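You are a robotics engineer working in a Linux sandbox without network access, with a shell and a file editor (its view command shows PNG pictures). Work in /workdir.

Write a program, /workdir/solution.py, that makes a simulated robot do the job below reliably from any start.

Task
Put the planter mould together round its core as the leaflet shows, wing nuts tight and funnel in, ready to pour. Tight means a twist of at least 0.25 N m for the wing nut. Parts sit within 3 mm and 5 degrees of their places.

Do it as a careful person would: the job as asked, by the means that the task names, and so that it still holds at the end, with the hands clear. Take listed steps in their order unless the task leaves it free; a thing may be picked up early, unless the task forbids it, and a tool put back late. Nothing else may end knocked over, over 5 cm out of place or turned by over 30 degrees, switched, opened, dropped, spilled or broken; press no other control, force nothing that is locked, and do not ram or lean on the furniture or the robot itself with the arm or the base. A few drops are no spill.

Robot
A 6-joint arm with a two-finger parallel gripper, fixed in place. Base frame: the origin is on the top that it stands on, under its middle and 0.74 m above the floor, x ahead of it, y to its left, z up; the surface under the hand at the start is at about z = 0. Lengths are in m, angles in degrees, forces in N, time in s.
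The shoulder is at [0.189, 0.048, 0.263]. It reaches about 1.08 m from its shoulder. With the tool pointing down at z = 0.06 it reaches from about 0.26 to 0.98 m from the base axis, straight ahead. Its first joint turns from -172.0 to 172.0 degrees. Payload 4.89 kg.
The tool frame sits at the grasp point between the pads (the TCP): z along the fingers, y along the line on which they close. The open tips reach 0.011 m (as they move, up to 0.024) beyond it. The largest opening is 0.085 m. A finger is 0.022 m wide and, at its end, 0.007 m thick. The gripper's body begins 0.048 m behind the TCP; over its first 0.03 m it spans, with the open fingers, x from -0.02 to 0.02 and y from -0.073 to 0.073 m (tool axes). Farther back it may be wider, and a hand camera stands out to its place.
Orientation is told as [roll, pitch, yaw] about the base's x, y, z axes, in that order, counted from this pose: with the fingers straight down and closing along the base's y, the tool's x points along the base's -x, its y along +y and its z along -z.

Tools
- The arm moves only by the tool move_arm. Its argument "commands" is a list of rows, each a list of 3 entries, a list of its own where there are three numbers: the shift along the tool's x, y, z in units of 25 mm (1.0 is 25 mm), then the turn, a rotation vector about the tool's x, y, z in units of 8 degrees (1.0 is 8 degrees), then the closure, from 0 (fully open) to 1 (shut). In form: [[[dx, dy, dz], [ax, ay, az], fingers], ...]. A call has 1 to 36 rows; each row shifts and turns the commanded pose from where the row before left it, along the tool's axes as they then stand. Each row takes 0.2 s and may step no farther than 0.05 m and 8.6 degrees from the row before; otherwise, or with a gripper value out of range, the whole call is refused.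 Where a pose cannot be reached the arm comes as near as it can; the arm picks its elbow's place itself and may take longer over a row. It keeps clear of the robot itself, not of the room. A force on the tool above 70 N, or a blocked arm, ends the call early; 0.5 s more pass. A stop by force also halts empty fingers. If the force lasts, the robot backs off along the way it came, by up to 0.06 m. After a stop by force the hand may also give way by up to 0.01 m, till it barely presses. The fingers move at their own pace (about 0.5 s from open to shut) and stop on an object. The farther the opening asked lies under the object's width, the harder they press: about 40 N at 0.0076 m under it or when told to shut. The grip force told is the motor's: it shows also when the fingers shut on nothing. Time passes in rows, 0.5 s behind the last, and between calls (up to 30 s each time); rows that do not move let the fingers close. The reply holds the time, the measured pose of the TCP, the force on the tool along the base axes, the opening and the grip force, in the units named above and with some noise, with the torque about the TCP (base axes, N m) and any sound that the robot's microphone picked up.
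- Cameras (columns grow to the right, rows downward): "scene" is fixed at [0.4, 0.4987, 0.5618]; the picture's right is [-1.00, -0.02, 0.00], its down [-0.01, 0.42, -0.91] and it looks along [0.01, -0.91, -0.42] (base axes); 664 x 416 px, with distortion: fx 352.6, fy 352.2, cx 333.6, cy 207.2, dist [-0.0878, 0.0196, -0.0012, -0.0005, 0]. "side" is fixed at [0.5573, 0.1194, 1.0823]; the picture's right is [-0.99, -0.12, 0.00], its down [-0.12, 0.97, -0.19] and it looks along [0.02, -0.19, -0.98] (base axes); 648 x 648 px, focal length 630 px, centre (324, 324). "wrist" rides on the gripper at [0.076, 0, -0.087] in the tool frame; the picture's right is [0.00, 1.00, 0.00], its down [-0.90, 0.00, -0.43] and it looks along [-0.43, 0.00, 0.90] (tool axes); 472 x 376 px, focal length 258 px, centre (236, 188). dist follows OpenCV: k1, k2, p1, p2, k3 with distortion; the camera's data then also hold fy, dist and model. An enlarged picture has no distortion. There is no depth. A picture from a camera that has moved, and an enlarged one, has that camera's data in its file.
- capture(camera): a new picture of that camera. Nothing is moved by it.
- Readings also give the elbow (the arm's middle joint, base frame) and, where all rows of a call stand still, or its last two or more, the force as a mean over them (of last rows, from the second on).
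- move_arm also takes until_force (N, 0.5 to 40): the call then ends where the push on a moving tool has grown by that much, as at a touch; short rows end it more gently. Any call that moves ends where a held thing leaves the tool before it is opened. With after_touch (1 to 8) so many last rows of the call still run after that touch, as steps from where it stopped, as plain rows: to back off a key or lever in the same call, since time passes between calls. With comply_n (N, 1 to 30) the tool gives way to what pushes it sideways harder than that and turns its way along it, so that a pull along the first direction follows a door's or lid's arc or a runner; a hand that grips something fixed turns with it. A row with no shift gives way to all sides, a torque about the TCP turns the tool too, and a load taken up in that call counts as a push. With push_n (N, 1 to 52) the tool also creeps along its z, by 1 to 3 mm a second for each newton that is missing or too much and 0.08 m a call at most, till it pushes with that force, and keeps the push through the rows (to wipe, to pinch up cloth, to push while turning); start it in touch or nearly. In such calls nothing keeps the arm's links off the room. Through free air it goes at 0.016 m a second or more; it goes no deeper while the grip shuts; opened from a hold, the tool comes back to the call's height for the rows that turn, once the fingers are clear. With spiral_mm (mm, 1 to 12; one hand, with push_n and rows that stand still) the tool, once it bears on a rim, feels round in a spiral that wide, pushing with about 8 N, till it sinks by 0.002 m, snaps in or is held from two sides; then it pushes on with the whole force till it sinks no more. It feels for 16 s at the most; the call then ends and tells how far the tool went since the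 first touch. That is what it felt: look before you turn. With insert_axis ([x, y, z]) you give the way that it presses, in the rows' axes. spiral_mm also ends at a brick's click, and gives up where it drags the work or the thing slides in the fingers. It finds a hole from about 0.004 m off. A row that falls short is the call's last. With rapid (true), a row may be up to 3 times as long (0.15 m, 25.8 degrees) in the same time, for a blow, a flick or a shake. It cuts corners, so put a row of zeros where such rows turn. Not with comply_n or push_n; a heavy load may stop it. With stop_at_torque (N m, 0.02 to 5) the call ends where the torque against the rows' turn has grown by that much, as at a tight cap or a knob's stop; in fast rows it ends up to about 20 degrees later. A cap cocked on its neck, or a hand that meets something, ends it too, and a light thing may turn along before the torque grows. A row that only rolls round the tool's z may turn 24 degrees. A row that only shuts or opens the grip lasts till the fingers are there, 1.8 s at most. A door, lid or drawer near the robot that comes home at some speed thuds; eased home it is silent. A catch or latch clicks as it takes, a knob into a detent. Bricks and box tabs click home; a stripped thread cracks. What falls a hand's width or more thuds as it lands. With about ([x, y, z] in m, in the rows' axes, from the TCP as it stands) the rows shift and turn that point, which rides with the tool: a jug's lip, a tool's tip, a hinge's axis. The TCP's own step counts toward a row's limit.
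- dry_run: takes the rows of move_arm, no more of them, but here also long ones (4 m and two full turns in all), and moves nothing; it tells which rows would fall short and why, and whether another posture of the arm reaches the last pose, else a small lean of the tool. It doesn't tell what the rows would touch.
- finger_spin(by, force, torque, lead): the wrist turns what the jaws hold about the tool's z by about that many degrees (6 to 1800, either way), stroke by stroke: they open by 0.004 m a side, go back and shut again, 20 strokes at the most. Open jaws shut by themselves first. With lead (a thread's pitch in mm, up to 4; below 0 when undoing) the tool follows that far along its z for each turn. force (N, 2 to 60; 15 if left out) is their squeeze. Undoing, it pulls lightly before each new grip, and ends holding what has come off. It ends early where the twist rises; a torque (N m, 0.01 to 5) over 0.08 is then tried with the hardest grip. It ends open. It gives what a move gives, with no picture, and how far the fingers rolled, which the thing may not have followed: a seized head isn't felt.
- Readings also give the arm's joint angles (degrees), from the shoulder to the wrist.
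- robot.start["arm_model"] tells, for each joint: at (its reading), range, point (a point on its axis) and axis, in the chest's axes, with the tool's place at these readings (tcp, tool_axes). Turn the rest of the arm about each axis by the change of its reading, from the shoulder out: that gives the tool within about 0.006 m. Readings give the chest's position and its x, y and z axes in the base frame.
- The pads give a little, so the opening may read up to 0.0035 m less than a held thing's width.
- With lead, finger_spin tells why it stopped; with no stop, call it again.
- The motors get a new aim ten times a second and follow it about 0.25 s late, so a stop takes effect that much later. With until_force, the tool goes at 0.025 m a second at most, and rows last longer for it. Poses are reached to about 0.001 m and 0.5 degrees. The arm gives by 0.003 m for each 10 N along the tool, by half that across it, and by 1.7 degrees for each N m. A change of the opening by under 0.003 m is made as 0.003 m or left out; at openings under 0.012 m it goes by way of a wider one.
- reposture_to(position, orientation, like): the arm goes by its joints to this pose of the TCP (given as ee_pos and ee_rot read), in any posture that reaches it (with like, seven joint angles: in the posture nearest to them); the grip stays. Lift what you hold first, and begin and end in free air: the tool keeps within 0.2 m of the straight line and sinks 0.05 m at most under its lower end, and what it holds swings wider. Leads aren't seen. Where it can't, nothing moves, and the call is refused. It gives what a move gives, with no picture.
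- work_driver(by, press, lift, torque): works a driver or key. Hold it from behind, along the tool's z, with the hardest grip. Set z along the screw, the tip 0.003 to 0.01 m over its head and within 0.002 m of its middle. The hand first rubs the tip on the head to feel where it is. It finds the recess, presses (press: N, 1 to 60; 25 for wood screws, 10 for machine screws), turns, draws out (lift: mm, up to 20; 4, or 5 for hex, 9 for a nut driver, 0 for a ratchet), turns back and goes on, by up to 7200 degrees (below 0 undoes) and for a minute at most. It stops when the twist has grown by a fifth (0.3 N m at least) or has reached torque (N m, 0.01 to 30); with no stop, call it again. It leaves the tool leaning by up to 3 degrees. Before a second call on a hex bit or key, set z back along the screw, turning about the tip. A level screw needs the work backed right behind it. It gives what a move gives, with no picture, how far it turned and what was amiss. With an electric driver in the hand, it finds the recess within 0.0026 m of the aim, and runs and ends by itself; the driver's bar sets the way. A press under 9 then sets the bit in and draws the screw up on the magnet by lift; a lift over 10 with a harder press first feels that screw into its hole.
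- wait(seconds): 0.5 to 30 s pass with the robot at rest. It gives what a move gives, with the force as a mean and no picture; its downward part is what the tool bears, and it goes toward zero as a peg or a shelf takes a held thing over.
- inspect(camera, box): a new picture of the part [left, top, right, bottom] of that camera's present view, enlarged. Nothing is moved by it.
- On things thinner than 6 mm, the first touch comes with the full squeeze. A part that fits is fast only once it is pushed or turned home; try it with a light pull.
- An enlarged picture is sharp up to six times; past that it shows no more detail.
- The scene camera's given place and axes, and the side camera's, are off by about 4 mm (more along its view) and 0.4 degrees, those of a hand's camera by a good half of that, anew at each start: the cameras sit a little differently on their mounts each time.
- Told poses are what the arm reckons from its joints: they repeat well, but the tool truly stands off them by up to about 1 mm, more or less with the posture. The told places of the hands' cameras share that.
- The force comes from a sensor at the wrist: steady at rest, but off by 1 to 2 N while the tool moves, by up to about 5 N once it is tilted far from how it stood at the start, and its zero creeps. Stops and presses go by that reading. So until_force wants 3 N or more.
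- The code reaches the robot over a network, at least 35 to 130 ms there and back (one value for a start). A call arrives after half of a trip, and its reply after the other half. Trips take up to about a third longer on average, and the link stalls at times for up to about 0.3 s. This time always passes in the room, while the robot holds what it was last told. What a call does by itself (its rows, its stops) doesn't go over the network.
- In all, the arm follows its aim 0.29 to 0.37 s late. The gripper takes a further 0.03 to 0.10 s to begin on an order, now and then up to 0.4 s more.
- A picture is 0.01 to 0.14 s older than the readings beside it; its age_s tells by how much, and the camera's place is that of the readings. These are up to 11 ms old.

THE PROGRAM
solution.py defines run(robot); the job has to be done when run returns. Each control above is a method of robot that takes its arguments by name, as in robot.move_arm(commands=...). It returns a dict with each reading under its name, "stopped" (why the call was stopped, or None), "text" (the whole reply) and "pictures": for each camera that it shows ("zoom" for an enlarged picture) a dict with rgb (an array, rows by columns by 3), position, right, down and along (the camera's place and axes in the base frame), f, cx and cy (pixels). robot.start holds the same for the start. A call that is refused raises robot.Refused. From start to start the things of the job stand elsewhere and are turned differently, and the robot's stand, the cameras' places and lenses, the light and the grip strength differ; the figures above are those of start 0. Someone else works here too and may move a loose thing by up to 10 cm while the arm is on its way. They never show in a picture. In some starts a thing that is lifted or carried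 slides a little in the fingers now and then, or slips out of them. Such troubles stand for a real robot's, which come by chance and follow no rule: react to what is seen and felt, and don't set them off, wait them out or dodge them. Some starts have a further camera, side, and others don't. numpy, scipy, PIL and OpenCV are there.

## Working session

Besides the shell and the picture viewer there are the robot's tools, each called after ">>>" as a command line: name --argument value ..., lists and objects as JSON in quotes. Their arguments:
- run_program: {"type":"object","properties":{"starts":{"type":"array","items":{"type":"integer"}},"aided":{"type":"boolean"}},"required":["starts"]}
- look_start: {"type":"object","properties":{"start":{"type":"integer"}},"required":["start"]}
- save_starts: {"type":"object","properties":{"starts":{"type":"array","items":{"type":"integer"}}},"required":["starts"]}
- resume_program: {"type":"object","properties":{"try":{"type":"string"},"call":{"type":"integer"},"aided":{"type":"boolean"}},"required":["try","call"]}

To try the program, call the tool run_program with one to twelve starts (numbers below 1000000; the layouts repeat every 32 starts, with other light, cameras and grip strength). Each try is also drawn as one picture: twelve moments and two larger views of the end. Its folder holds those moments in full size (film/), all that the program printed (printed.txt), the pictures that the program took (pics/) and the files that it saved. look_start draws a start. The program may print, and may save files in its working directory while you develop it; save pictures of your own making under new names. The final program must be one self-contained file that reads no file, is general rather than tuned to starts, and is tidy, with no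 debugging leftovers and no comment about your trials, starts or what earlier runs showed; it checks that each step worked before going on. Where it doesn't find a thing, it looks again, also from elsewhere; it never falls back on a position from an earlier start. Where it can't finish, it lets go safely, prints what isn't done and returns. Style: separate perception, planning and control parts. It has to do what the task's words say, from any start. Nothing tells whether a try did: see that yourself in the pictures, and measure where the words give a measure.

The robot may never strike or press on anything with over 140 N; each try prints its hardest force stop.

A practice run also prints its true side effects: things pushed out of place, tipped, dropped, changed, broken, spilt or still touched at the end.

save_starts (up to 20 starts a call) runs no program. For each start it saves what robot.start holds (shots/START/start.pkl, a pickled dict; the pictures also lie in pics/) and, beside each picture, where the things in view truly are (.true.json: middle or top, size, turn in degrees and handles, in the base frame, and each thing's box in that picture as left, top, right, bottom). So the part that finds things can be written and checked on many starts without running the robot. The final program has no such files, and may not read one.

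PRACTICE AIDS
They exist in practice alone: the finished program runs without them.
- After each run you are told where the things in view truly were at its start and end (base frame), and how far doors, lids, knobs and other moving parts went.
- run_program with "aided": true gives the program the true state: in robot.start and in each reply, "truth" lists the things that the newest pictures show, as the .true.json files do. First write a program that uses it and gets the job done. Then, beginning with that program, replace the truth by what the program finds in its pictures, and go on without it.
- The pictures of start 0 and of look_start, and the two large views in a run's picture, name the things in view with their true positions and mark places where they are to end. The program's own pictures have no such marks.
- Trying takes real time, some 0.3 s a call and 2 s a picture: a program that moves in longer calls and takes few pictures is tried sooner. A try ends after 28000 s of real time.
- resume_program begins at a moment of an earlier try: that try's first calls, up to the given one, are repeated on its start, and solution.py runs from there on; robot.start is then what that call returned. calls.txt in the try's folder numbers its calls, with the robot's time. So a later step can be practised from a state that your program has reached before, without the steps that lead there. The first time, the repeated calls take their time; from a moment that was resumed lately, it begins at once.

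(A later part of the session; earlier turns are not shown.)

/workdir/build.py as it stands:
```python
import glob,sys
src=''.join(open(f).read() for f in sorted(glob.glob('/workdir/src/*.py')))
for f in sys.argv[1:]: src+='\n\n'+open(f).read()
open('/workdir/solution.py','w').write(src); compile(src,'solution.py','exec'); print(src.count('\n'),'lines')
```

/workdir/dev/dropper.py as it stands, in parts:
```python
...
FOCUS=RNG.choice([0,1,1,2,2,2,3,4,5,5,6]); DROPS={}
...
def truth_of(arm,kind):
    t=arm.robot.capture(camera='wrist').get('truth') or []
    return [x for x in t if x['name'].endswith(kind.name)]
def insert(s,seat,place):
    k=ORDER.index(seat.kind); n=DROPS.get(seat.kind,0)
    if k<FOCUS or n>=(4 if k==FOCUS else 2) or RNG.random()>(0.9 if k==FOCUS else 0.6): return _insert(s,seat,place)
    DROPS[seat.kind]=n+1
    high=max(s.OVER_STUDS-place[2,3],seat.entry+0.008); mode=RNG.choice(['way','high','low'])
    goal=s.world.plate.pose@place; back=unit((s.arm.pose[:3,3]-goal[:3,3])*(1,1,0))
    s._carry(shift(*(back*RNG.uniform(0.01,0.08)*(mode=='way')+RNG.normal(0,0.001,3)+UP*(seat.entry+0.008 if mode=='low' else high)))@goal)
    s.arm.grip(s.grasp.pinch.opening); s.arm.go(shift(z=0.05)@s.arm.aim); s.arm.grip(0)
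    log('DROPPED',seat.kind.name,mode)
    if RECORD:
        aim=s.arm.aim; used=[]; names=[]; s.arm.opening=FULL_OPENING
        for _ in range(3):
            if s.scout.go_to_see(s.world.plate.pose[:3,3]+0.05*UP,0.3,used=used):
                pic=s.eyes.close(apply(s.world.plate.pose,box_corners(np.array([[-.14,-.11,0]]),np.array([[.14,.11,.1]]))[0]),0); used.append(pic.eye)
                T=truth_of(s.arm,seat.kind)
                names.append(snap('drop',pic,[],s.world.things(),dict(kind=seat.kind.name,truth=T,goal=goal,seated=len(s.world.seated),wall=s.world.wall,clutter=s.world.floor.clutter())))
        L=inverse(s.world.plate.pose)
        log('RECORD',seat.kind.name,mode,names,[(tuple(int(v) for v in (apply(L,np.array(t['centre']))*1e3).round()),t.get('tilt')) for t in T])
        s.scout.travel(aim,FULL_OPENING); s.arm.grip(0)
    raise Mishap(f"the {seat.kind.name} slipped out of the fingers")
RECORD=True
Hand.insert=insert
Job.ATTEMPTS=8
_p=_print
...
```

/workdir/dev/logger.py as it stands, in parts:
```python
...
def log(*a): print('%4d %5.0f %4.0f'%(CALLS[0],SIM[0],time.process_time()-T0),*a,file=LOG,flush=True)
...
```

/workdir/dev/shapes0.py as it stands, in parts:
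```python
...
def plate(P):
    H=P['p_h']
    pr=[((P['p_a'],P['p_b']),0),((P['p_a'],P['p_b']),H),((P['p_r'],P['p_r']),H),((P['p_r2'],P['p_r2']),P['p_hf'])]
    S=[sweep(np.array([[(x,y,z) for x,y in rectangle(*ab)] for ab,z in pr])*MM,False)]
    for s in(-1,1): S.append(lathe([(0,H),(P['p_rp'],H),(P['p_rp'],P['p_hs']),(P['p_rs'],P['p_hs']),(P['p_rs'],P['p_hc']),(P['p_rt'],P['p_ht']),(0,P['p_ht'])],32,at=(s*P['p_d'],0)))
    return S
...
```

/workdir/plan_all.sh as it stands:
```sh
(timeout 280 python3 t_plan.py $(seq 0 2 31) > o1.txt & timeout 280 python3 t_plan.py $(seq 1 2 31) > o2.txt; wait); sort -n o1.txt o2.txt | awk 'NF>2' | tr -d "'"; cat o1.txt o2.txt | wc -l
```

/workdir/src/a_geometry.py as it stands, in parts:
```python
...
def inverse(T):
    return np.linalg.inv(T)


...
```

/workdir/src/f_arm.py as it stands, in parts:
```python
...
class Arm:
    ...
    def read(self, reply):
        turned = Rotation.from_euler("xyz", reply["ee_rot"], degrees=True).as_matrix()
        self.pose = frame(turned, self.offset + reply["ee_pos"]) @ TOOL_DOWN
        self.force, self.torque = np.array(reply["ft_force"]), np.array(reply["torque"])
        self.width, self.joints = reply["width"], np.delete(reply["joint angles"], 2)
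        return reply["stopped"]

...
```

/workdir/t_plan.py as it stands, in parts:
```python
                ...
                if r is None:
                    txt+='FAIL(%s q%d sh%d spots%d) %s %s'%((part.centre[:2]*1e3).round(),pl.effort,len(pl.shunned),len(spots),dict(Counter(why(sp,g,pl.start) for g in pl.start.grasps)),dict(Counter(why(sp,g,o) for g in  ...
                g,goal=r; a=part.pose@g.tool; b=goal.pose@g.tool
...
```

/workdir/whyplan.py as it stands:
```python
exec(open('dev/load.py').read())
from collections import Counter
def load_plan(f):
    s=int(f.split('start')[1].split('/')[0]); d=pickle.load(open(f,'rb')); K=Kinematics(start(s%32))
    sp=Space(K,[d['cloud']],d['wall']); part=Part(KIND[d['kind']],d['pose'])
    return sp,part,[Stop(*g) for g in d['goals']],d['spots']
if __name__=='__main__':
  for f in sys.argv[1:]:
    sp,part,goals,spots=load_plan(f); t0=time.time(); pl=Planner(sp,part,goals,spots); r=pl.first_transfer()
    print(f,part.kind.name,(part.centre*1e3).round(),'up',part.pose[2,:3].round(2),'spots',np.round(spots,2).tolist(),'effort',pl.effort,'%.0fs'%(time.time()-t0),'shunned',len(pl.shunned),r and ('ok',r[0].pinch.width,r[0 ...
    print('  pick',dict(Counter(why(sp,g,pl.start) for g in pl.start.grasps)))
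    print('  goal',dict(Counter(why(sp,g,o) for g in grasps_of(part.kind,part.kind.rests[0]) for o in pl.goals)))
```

```bash
cd /workdir && sed -i 's/grasps_of(part.kind,part.kind.rests\[0\])/grasps_of(Part(part.kind,part.kind.rests[0]))/' whyplan.py t_plan.py && sed -i "s/part=Part(KIND\[d\['kind'\]\],d\['pose'\])/part=Part(KIND[d['kind']],d['pose'],stray=d.get('stray',False) or bool(os.environ.get('STRAY')))/; 2s/^/import os\n/" whyplan.py && python3 build.py dev/logger.py && python3 -c "import solution" && cat src/b_parts.py dev/common.py && bash plan_all.sh
```

```text
2403 lines


# ======================================================================================
# The parts of the mould and the hand (dimensions in mm, origins at the bottom)
# ======================================================================================

def plate_solids(steps):
    rings = [((110, 75), 0), ((110, 75), 20), ((51.1, 51.1), 20), ((50.9, 50.9), 17)]
    body = sweep(np.array([[(x, y, z) for x, y in rectangle(*half)] for half, z in rings]) * MM, False)
    stud = [(0, 20), (8, 20), (8, 107.2), (4, 107.2), (4, 130), (3, 132.7), (0, 132.7)]
    return [body] + [lathe(stud, steps // 2, at=(x, 0)) for x in (-80, 80)]


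def foot_solids(steps):
    rib = sweep(np.array([[(x, -3, 8), (x, 3, 8), (x, 0, 11)] for x in (26, 47)]) * MM, False)
    return [slab(rectangle(50, 50), 0, 7.9),
            lathe([(46.8, 8), (49.9, 8), (49.9, 12), (48.3, 12), (46.8, 10.4)], steps),
            lathe([(0, 8), (27.2, 8), (27.2, 20.5), (25.6, 22), (0, 22)], 8),
            lathe([(0, 22), (5, 22), (5, 31.5), (3.5, 33), (0, 33)], steps // 2)] + [
        moved(rib, turn("z", angle)) for angle in (0, 90, 180, 270)]


def core_solids(steps):
    return [lathe([(0, 0), (19, 0), (16.2, 37), (13.5, 40), (6, 40), (6, 59), (5, 60), (0, 60)], steps)]


def side_solids(steps):
    """A quarter of the wall; the mould's axis lies SIDE_RADIUS behind its origin."""
    sections = []
    for share, end in [(-1, True)] + [(s, False) for s in np.linspace(-1, 1, steps // 4 + 1)] + [(1, True)]:
        corners = []
        for radius, z in [(27.6, 0), (46, 0), (46, 48), (42, 48), (42, 64), (40, 66), (27.6, 66)]:
            angle = share * (np.pi / 4 - (0.2 if end else 3.4) / radius)
            if radius < 30:
                radius *= np.cos(np.pi / 8) / np.cos(abs(angle) - np.pi / 8)
            corners.append((radius * np.cos(angle) - SIDE_RADIUS, radius * np.sin(angle), max(z, 3.2 * end)))
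        sections.append(corners)
    return [sweep(np.array(sections) * MM, False)]


def collar_solids(steps):
    return [lathe([(44.1, 0), (48, 0), (48, 34), (44.1, 34), (42.6, 32.5), (42.6, 1.5)], steps)]


def bar_solids(steps):
    def with_hole(x, radius, left, right):
        angle = np.arange(steps // 2) * 4 * np.pi / steps
        way = np.stack([np.cos(angle), np.sin(angle)], axis=1)
        border = way / np.abs(way).max(axis=1, keepdims=True)
        border = np.stack([np.interp(border[:, 0], [-1, 1], [left, right]), 16.85 * border[:, 1]], axis=1)
        hole, mouth = way * radius + (x, 0), way * (radius + 1.5) + (x, 0)
        rings = [(border, 0), (border, 13.85), (mouth, 13.85), (hole, 12.4), (hole, 1.5), (mouth, 0)]
        return np.stack([np.c_[ring, np.full(len(ring), z)] for ring, z in rings], axis=1) * MM

    thirds = [(-80, 4.5, -97.85, -40), (0, 7.7, -40, 40), (80, 4.5, 40, 97.85)]
    solids = [sweep(with_hole(*third), True) for third in thirds]
    vertices = np.vstack([v for v, _ in solids])
    faces = np.vstack([f + k * len(solids[0][0]) for k, (_, f) in enumerate(solids)])
    seam = np.all(np.isclose(np.abs(vertices[faces][..., 0]), 40 * MM), axis=1) & (np.ptp(vertices[faces][..., 0], axis=1) < MM)
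    return [(vertices, faces[~seam])]


def nut_solids(steps):
    outline = [(7, 2.4), (20.2, 7.2), (21, 9), (21, 19.6), (19.9, 21.8), (16.7, 23), (11.9, 21.9), (7, 11)]
    wing = moved(slab(outline, -1.9, 1.9), turn("x", 90))
    hub = lathe([(5.3, 0), (9.5, 0), (8.1, 13), (4.7, 13), (4.1, 1.2)], steps // 2)
    return [hub, wing, moved(wing, turn("z", 180))]


def funnel_solids(steps):
    return [lathe([(4.7, 0), (6.3, 0), (7.3, 1), (7.3, 13.5), (10.7, 13.5), (26, 36), (26, 48), (24, 48), (24, 36.7),
                   (4.7, 13.7)], steps)]


def leaflet_solids(_):
    return [sweep(np.array([[(x, 0, 0), (x, 153.5, 265), (x, 193, 0)] for x in (-210, 210)]) * MM, False)]


def surface_points(mesh, spacing):
    """Points that cover a mesh, about one in each cube of the given size."""
    points = []
    for a, b, c in mesh.triangles:
        u, v = (np.linspace(0, 1, int(1.5 * np.linalg.norm(edge) / spacing) + 2) for edge in (b - a, c - b))
        points.append((a + u[:, None, None] * (b - a + v[None, :, None] * (c - b))).reshape(-1, 3))
    points = np.vstack([mesh.vertices] + points)
    return points[np.unique(np.floor(points / spacing), axis=0, return_index=True)[1]]


class Kind:
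    """A kind of part: its shape, its colour, the ways it can lie (upright first) and its symmetry."""

    def __init__(self, name, colour, solids, tilts, period, reversible=False):
        self.name, self.colour, self.period, self.reversible = name, colour, period, reversible
        self.mesh, self.rough = Mesh(solids(64)), Mesh(solids(16))
        self.centre = (self.mesh.vertices.min(axis=0) + self.mesh.vertices.max(axis=0)) / 2
        self.radius = np.linalg.norm(self.mesh.vertices - self.centre, axis=1).max()
        self.points = surface_points(Mesh(solids(32)), np.interp(self.radius, [0.1, 0.14, 0.27], [3, 6, 8]) * MM)
        self.rests = []
        for tilt in tilts:
            centre = apply(tilt, self.centre)
            self.rests.append(shift(-centre[0], -centre[1], -apply(tilt, self.mesh.vertices)[:, 2].min()) @ tilt)

    def lying(self, rest, x, y, yaw):
        return shift(x, y) @ turn("z", yaw) @ self.rests[rest]

    def right_way_up(self, pose):
        flipped = self.reversible and pose[2, 2] < 0
        return pose @ shift(z=2 * self.centre[2]) @ INVERTED if flipped else pose

    def alike(self, pose, other, degrees=20):
        """Whether the part has nearly the same attitude in two poses."""
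        if self.period == 0:
            return angle_between(pose[:3, 2], other[:3, 2]) < degrees
        return any(gap(pose, other @ turn("z", yaw))[1] < degrees for yaw in range(0, 360, self.period))

    def span(self, rest):
        """After how many degrees of yaw the part looks the same again as it lies; 0 if it always does."""
        return self.period if abs(self.rests[rest][2, 2]) > 0.999 else 360


SIDE_RADIUS = 33.0
UPRIGHT, INVERTED = np.eye(4), turn("x", 180)
PLATE = Kind("plate", "grey", plate_solids, [UPRIGHT], 180)
FOOT = Kind("foot piece", "blue", foot_solids, [UPRIGHT], 90)
CORE = Kind("core", "grey", core_solids, [UPRIGHT, turn("x", 94.3)], 0)
SIDE = Kind("side piece", "teal", side_solids,
            [UPRIGHT, turn("y", -90), *(turn("y", 90) @ turn("z", roll) for roll in (-11.2, 11.2)), INVERTED], 360)
COLLAR = Kind("collar", "orange", collar_solids, [UPRIGHT, turn("x", 90)], 0, reversible=True)
BAR = Kind("clamp bar", "wood", bar_solids, [UPRIGHT, turn("x", 90)], 180, reversible=True)
NUT = Kind("wing nut", "brass", nut_solids, [UPRIGHT, *(turn("x", 96.6) @ turn("z", roll) for roll in (0, -14.5, 14.5))], 180)
FUNNEL = Kind("funnel", "yellow", funnel_solids, [UPRIGHT, turn("x", 62.6), INVERTED], 0)
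KINDS = [PLATE, FOOT, CORE, SIDE, COLLAR, BAR, NUT, FUNNEL]
LEAFLET = Kind("leaflet", "grey", leaflet_solids, [UPRIGHT], 360)
PLINTH = Mesh([slab([(152, 133), (-115, 133), (-115, -217), (152, -217)], 66, 103)])

FULL_OPENING, PAD_HALF = 0.0853, 0.011


def finger_reach(opening):
    """How far the finger tips stand beyond the TCP at an opening."""
    return np.sqrt(0.0572 ** 2 - (opening / 2 - 0.0053) ** 2) - 0.0325


@lru_cache(maxsize=64)
def hand_boxes(opening):
    """The hand as boxes in the tool frame: (lowest corners, highest corners). The first two are the fingers."""
    y, tip = opening / 2 / MM, finger_reach(opening) / MM
    paired = [((-11, y, tip - 38), (11, y + 7.2, tip)),
              ((-14, y + 6, tip - 38), (14, y + 14, tip - 30)),
              ((-20, y + 1, tip - 56), (20, y + 31, tip - 38)),
              ((-20, 0, -94), (20, 62 + 0.27 * y, tip - 56))]
    boxes = []
    for (x0, y0, z0), (x1, y1, z1) in paired:
        boxes += [((x0, y0, z0), (x1, y1, z1)), ((x0, -y1, z0), (x1, -y0, z1))]
    boxes += [((-20, -35, -90), (20, 35, -48)), ((-38, -38, -135), (38, 38, -84)), ((-57, -19, -114), (-35, 19, -72)),
              ((38, -7, -125), (70, 7, -96)), ((64, -16, -114), (97, 16, -74))]
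    return np.array(boxes).transpose(1, 0, 2) * MM


def box_corners(low, high):
    pick = np.array(list(itertools.product((0, 1), repeat=3)))
    return low[:, None] + pick * (high - low)[:, None]
import sys,pickle,glob,time
sys.path.insert(0,'/workdir')
from mont import mont
from truthlib import *
NAME={'clamping plate':'PLATE','foot piece':'FOOT','core':'CORE','side piece':'SIDE','collar':'COLLAR','clamp bar':'BAR','wing nut':'NUT','sprue funnel':'FUNNEL'}
def true_pose(t):
    k=globals()[NAME[t['name']]]; c=np.array(t['centre'],float)
    if k is SIDE:
        R=turn('z',t['yaw']+45); return k,frame(R[:3,:3],c-apply(R,np.array([32.6-SIDE_RADIUS,0,33])*MM))
    if k is NUT: return k,k.lying(1,c[0],c[1],t['yaw'])
    if k is FUNNEL and t['tilt']>30: return k,None
    return k,k.lying(0,c[0],c[1],t['yaw'])
def true_world(th):
    parts=[];clouds=[];wall=(np.array([1.,0,0]),5.)
    for t in th:
        c=np.array(t['centre'],float)
        if t['name'] in NAME:
            k,p=true_pose(t)
            if p is None: p=k.lying(1,c[0],c[1],t['yaw'])
            parts.append(Part(k,p))
        elif t['name']=='leaflet':
            T=shift(c[0],c[1])@turn('z',t['yaw'])
            m=Mesh([sweep(np.array([[(x,-96.5,0),(x,57,265),(x,96,0)] for x in(-210,210)])*MM,False)])
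            clouds.append(apply(T,surface_points(m,0.008))); n=T[:3,1]; wall=(n,n@apply(T,np.array([0,0.105,0])))
        elif abs(t['foot_top_z'][0])<0.01:
            s=np.array(t['size'])*500
            clouds.append(apply(shift(c[0],c[1])@turn('z',t['yaw']),surface_points(Mesh([slab(rectangle(s[0],s[1]),0,2*s[2])]),0.006)))
    return parts,clouds,wall
def true_spots(space,parts,near):
    g=np.stack(np.meshgrid(np.arange(-1,1,.02),np.arange(-1,1,.02)),-1).reshape(-1,2)
    r=np.linalg.norm(g-space.kinematics.base[:2],axis=1); g=g[(r>.38)&(r<.72)]
    hull=cv2.convexHull(np.array([p.centre[:2] for p in parts],np.float32))
    g=g[[cv2.pointPolygonTest(hull,tuple(map(float,x)),True)>-0.06 for x in g]]
    d=cKDTree(space.cloud[:,:2]).query(g)[0]; sc=np.minimum(d,0.16)-0.1*np.linalg.norm(g-near[:2],axis=1); out=[]
    for i in np.argsort(-sc):
        if d[i]>0.06 and all(np.linalg.norm(g[i]-o)>0.1 for o in out): out.append(g[i])
    return out[:3]
def parts_of_room(sp,joints,opening,load=None):
    tool,links=sp.kinematics.chain(joints); corners=apply(tool,box_corners(*hand_boxes(opening))); n,o=sp.wall; s,e,r=(c[2:] for c in links)
    h=distances_to_hand(apply(inverse(tool),sp.cloud),opening)
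    d=dict(fing=h[:2].min()+0.003,hand=h[2:].min(),htab=corners[2:,:,2].min(),hwall=o-(corners@n).max(),links=distance_to_links(sp.sparse,s,e,r+.02).min(),plinth=distance_to_links(PLINTH_POINTS,s,e,r+.003),ltab=np.min(np.minimum(s[:,2],e[:,2])-r),lwall=np.min(o-np.maximum(s@n,e@n)-r),
      self=distance_to_links(corners.reshape(-1,3),*(c[:5] for c in links)).min()-.005,self2=distance_to_links(np.array([s[-1],e[-1]]),*(c[:4] for c in links)).min()-.055,
      pole=float(sp.kinematics.swing(joints[1])[0]<=joints[0]<=sp.kinematics.swing(joints[1])[1]))
    if load is not None: d['load']=sp.tree.query(apply(tool,load))[0].min()
    k=min(d,key=d.get); return k,d[k]
def why(sp,g,stop):
    tool=stop.pose@g.tool; h=apply(tool,box_corners(*hand_boxes(g.pinch.opening)))[...,2]
    if h[2:].min()<.004: return 'table'
    for i,p in enumerate([tool,shift(z=stop.entry+.008)@tool,backed_off(tool,.02),backed_off(tool,.055)]):
        q=sp.kinematics.solve(p,6)
        if q is None: return 'ik%d'%i
        k,v=parts_of_room(sp,q,g.pinch.opening)
        if v<.004: return k+str(i)
    return 'ok' if g.fits else 'fits'
0 5s side:30>30s 
1 8s side:0>0s 
2 6s side:0>0s 
3 7s side:5>5s 
4 10s side:5>5s 
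5 14s wing:slow9 
6 13s wing:slow8 |funn:40>23v 
7 6s side:10>10s |wing:30>67v 
8 5s side:10>10s |wing:6>91*v 
9 5s side:5>5s 
10 6s core:30>30 
11 7s side:0>0s |wing:50>48*v 
12 11s core:35>35 |wing:slow7 
13 7s core:25>25 
14 6s core:30>30 |wing:4>101* 
17 7s side:15>15s |side:0>0s 
18 12s foot:FAIL([ 186. -194.] q118 sh0 spots0) {table: 16, self0: 3, ok: 19, ik1: 2, ik0: 128, plinth0: 6, hand0: 18, links0: 4, hand1: 2, fing1: 2} {table: 32, hand0: 360, links0: 276, plinth0: 20, ik0: 32, ok: 80}
19 8s wing:26>71v 
22 6s side:20>20s |funn:25>25 
23 7s side:10>10s |wing:0>97* 
24 6s side:15>15s 
25 7s side:0>0s |funn:40>23v 
26 19s wing:slow14 |wing:20>20s 
27 6s wing:28>69v 
30 6s side:5>5s |wing:12>85*v 
31 6s wing:24>73v 
32
```

```bash
cd /workdir && cat dev/load.py; grep -n "plan\|ADVANCE foot" runs/021_start18/log.txt | head -5; diff snap/src_022b/e2_grasps.py src/e2_grasps.py | head -90; grep -n "^18\|18 " o1.txt | head -3
```

```text
import glob as _g
for _f in sorted(_g.glob('/workdir/src/*.py')): exec(compile(open(_f).read(),_f,'exec'))
exec(open('/workdir/dev/common.py').read())
np.set_printoptions(precision=2,suppress=True,linewidth=170)
def overlay(pic,parts,others=(),hand=False):
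    im=pic.rgb.copy()
    if parts:
        P,n=visible_edges(pic,parts,others); u=pic.pixels(P); d=pic.distance_to_edge(u,n)
        for (x,y),e in zip(np.rint(u).astype(int),d): im[y:y+2,x:x+2]=(0,255,0) if e<1.6 else (255,0,255)
    if hand:
        m=pic.hand_mask.astype(np.uint8); im[(m-cv2.erode(m,np.ones((3,3))))>0]=(255,255,0)
    return im
def dpose(A,B):
    return np.r_[(B[:3,3]-A[:3,3])*1e3,np.degrees(rotation_vector(B@inverse(A)))]
KIND={k.name:k for k in KINDS+[LEAFLET]}
def reload_pic(f,lens=None):
    d=pickle.load(open(f,'rb')); T=d['told']
    if 'png' in d: d['rgb']=cv2.imdecode(d['png'],1)
    p=Picture(dict(rgb=d['rgb'],f=d['f'],cx=d['centre'][0]+.5,cy=d['centre'][1]+.5,right=T[:3,0],down=T[:3,1],along=T[:3,2],position=T[:3,3]),d['lens'].copy() if lens is None else lens,inverse(d['tool'])@T,d['opening'])
    p.extra=d.get('extra')
    return p,[Part(KIND[n],P) for n,P in d.get('parts',[])],[Part(KIND[n],P) for n,P in d.get('others',[])]
50:  54    82   27 == ADVANCE foot piece
56:  59    86   30  plan width 50 slant 20 tilt 20>20 stage foot@-20,-700,16 y-30 r0 effort 91
66:  75   115   31 == ADVANCE foot piece
70:  78   117   32  plan width 50 slant 0 tilt 0>0 final effort 26
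77:  85   129   33 == ADVANCE foot piece
9c9,10
<     tips go past the middle, the play when open, the most slant against the part's axis, and a cost."""
---
>     tips go past the middle, the play when open, the most slant against the part's axis, a cost, and how far
>     below the middle the part has a ledge."""
11c12
<     def __init__(self, middle, across, width, depth, play, slant=180, cost=0):
---
>     def __init__(self, middle, across, width, depth, play, slant=180, cost=0, ledge=np.inf):
14c15
<         self.slant, self.cost = slant, cost
---
>         self.slant, self.cost, self.ledge = slant, cost, ledge * MM
22c23
<     FOOT: [Pinch((0, 0, 17), way, 50.3, 5, 14) for way in directions(4, 22.5)],
---
>     FOOT: [Pinch((0, 0, 18), way, 50.3, 6, 14, ledge=7) for way in directions(4, 22.5)],
26,28c27,31
<            Pinch((-0.5, 0, 57), (1, 0, 0), 20, 8, 20, slant=40, cost=25),
<            Pinch((-0.5, 0, 38), (0, 1, 0), 64.8, 8, 18, cost=30)]
<     + [Pinch((-2.7, 15 * side, 57), (0.924, 0.383 * side, 0), 16.6, 8, 22, slant=55, cost=25) for side in (1, -1)],
---
>            Pinch((-0.5, 0, 57), (1, 0, 0), 20, 8, 20, slant=40, cost=25, ledge=9),
>            Pinch((-0.5, 0, 38), (0, 1, 0), 64.8, 8, 18, cost=30),
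>            Pinch((-0.5, 0, 16), (0, 1, 0), 64.8, 8, 18, cost=60),
>            Pinch((0, 0, 33), (0, 0, 1), 66, 7, 14, cost=60)]
>     + [Pinch((-2.7, 15 * side, 57), (0.924, 0.383 * side, 0), 16.6, 8, 22, slant=55, cost=25, ledge=9) for side in (1, -1)],
55,58c58,60
< def grasps_of(kind, pose):
<     """The ways to take a part as it lies: from above or tilted about the line of closing, which is level.
< 
<     Close to the table, a tilted hand takes the part with the lower corners of its pads.
---
> def grasps_of(part):
>     """The ways to take a part as it lies: from above or tilted about the line of closing, which is level unless
>     the part is a stray one. Close to the ground or a ledge, a tilted hand takes it with the lower corners of its pads.
60c62
<     grasps, local = [], inverse(pose)
---
>     kind, pose, local, ground, grasps = part.kind, part.pose, inverse(part.pose), part.points[:, 2].min(), []
63c65,66
<         if abs(across[2]) > 0.32:
---
>         slope = 90 - angle_between(across, UP)
>         if abs(slope) > (50 if part.stray else 18.6):
65c68,69
<         above, height = frame(pos=middle) @ turn("z", heading(across) - 90) @ TOOL_DOWN, middle[2] - 1.6 * MM
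---
>         above = frame(pos=middle) @ turn("z", heading(across) - 90) @ turn("x", slope * part.stray) @ TOOL_DOWN
>         height = min(middle[2] - ground, pinch.ledge if pose[2, 2] > 0.8 else np.inf) - 1.6 * MM
92c96
<     STEADY_RESTS = {CORE: [0, 1], SIDE: [0, 1], NUT: [0, 1], FUNNEL: [1, 2]}
---
>     STEADY_RESTS = {CORE: [0, 1], SIDE: [0, 1, 2, 3], NUT: [0, 1], FUNNEL: [1, 2]}
96c100
<         self.start = Stop(part.pose, entry=0.017, grasps=grasps_of(part.kind, part.pose))
---
>         self.start = Stop(part.pose, entry=0.017, grasps=grasps_of(part))
99c103
<             grasps = grasps_of(part.kind, part.kind.rests[rest])
---
>             grasps = grasps_of(Part(part.kind, part.kind.rests[rest]))
10:18 12s foot:FAIL([ 186. -194.] q118 sh0 spots0) {'table': 16, 'self0': 3, 'ok': 19, 'ik1': 2, 'ik0': 128, 'plinth0': 6, 'hand0': 18, 'links0': 4, 'hand1': 2, 'fing1': 2} {'table': 32, 'hand0': 360, 'links0': 276, 'plinth0': 20, 'ik0': 32, 'ok': 80}
```

```bash
cd /workdir && ls runs/022_*/plan*.pkl runs/021_*/plan*.pkl 2>/dev/null; STRAY=1 timeout 500 python3 whyplan.py $(ls runs/022_start28/plan*.pkl | head -2) $(ls runs/021_start22/plan*.pkl | head -1)
```

```text
runs/021_start16/plan094.pkl
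runs/021_start16/plan098.pkl
runs/021_start16/plan101.pkl
runs/021_start16/plan102.pkl
runs/021_start16/plan103.pkl
runs/021_start16/plan105.pkl
runs/021_start16/plan107.pkl
runs/021_start16/plan108.pkl
runs/021_start22/plan089.pkl
runs/021_start22/plan116.pkl
runs/021_start22/plan119.pkl
runs/021_start22/plan122.pkl
runs/021_start22/plan125.pkl
runs/021_start22/plan129.pkl
runs/021_start22/plan133.pkl
runs/021_start22/plan136.pkl
runs/021_start22/plan139.pkl
runs/021_start22/plan142.pkl
runs/021_start22/plan146.pkl
runs/021_start22/plan149.pkl
runs/021_start22/plan152.pkl
runs/021_start22/plan155.pkl
runs/021_start22/plan158.pkl
runs/022_start1/plan116.pkl
runs/022_start1/plan117.pkl
runs/022_start1/plan118.pkl
runs/022_start1/plan119.pkl
runs/022_start1/plan120.pkl
runs/022_start1/plan121.pkl
runs/022_start26/plan077.pkl
runs/022_start28/plan098.pkl
runs/022_start28/plan109.pkl
runs/022_start28/plan151.pkl
runs/022_start28/plan153.pkl
runs/022_start28/plan155.pkl
runs/022_start28/plan158.pkl
runs/022_start28/plan161.pkl
runs/022_start28/plan165.pkl
runs/022_start28/plan168.pkl
runs/022_start28/plan171.pkl
runs/022_start30/plan111.pkl
runs/022_start30/plan112.pkl
runs/022_start30/plan113.pkl
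runs/022_start30/plan114.pkl
runs/022_start30/plan115.pkl
runs/022_start30/plan116.pkl
runs/022_start4/plan104.pkl
runs/022_start28/plan098.pkl side piece [420.  69.  13.] up [-0.98  0.2   0.03] spots [[0.54, -0.1], [0.42, -0.1], [-0.02, 0.5]] effort 479 1s shunned 0 ('ok', 0.066, np.float64(90.0), False)
  pick {'table': 34, 'self0': 2, 'fing0': 71, 'hand0': 7, 'links0': 8, 'ik0': 17, 'ok': 9, 'ik3': 2}
  goal {'ok': 2, 'hand0': 96, 'fing0': 82, 'links0': 36, 'table': 2, 'ik0': 6}
runs/022_start28/plan109.pkl side piece [420.  69.  13.] up [-0.98  0.2   0.01] spots [[0.54, -0.1], [0.66, -0.1], [0.42, -0.1]] effort 83 0s shunned 0 ('ok', 0.0648, np.float64(89.25323421639604), False)
  pick {'table': 30, 'self0': 2, 'fing0': 69, 'hand0': 9, 'links0': 10, 'ik0': 19, 'ok': 9, 'ik3': 2}
  goal {'ok': 2, 'fing0': 86, 'hand0': 101, 'links0': 33, 'table': 2}
runs/021_start22/plan089.pkl side piece [ 476. -317.   13.] up [-0.98 -0.2   0.  ] spots [[0.5, 0.02], [0.66, 0.02], [0.78, -0.02]] effort 137 1s shunned 0 ('ok', 0.066, np.float64(90.0), False)
  pick {'table': 26, 'hand0': 13, 'fing0': 70, 'links0': 17, 'ik0': 4, 'links3': 1, 'ok': 18, 'ik3': 1}
  goal {'ik0': 20, 'ok': 1, 'fing0': 70, 'hand0': 92, 'links0': 37, 'self0': 2, 'table': 2}
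```

```bash
cd /workdir && python3 - <<'E'
s=open('dev/dropper.py').read()
s=s.replace("n>=(4 if k==FOCUS else 2) or RNG.random()>(0.9 if k==FOCUS else 0.6)","n>=(2 if k==FOCUS else 1) or RNG.random()>(0.9 if k==FOCUS else 0.4)")
s=s.replace("if k<FOCUS or n>=","if n>=")
s=s.replace("RECORD=True","RECORD=False").replace("Job.ATTEMPTS=8","Job.ATTEMPTS=16")
s=s.replace("    log('DROPPED',seat.kind.name,mode)\n","""    L=inverse(s.world.plate.pose)
    log('DROPPED',seat.kind.name,mode,[(tuple(int(v) for v in (np.array(t['centre'])*1e3).round()),t.get('tilt')) for t in truth_of(s.arm,seat.kind)],'plate',(s.world.plate.centre*1e3).round())
""")
open('dev/dropper.py','w').write(s)
E
python3 build.py dev/logger.py dev/dropper.py && mkdir -p snap/src_023 && cp src/* snap/src_023/
```

```text
2443 lines
```

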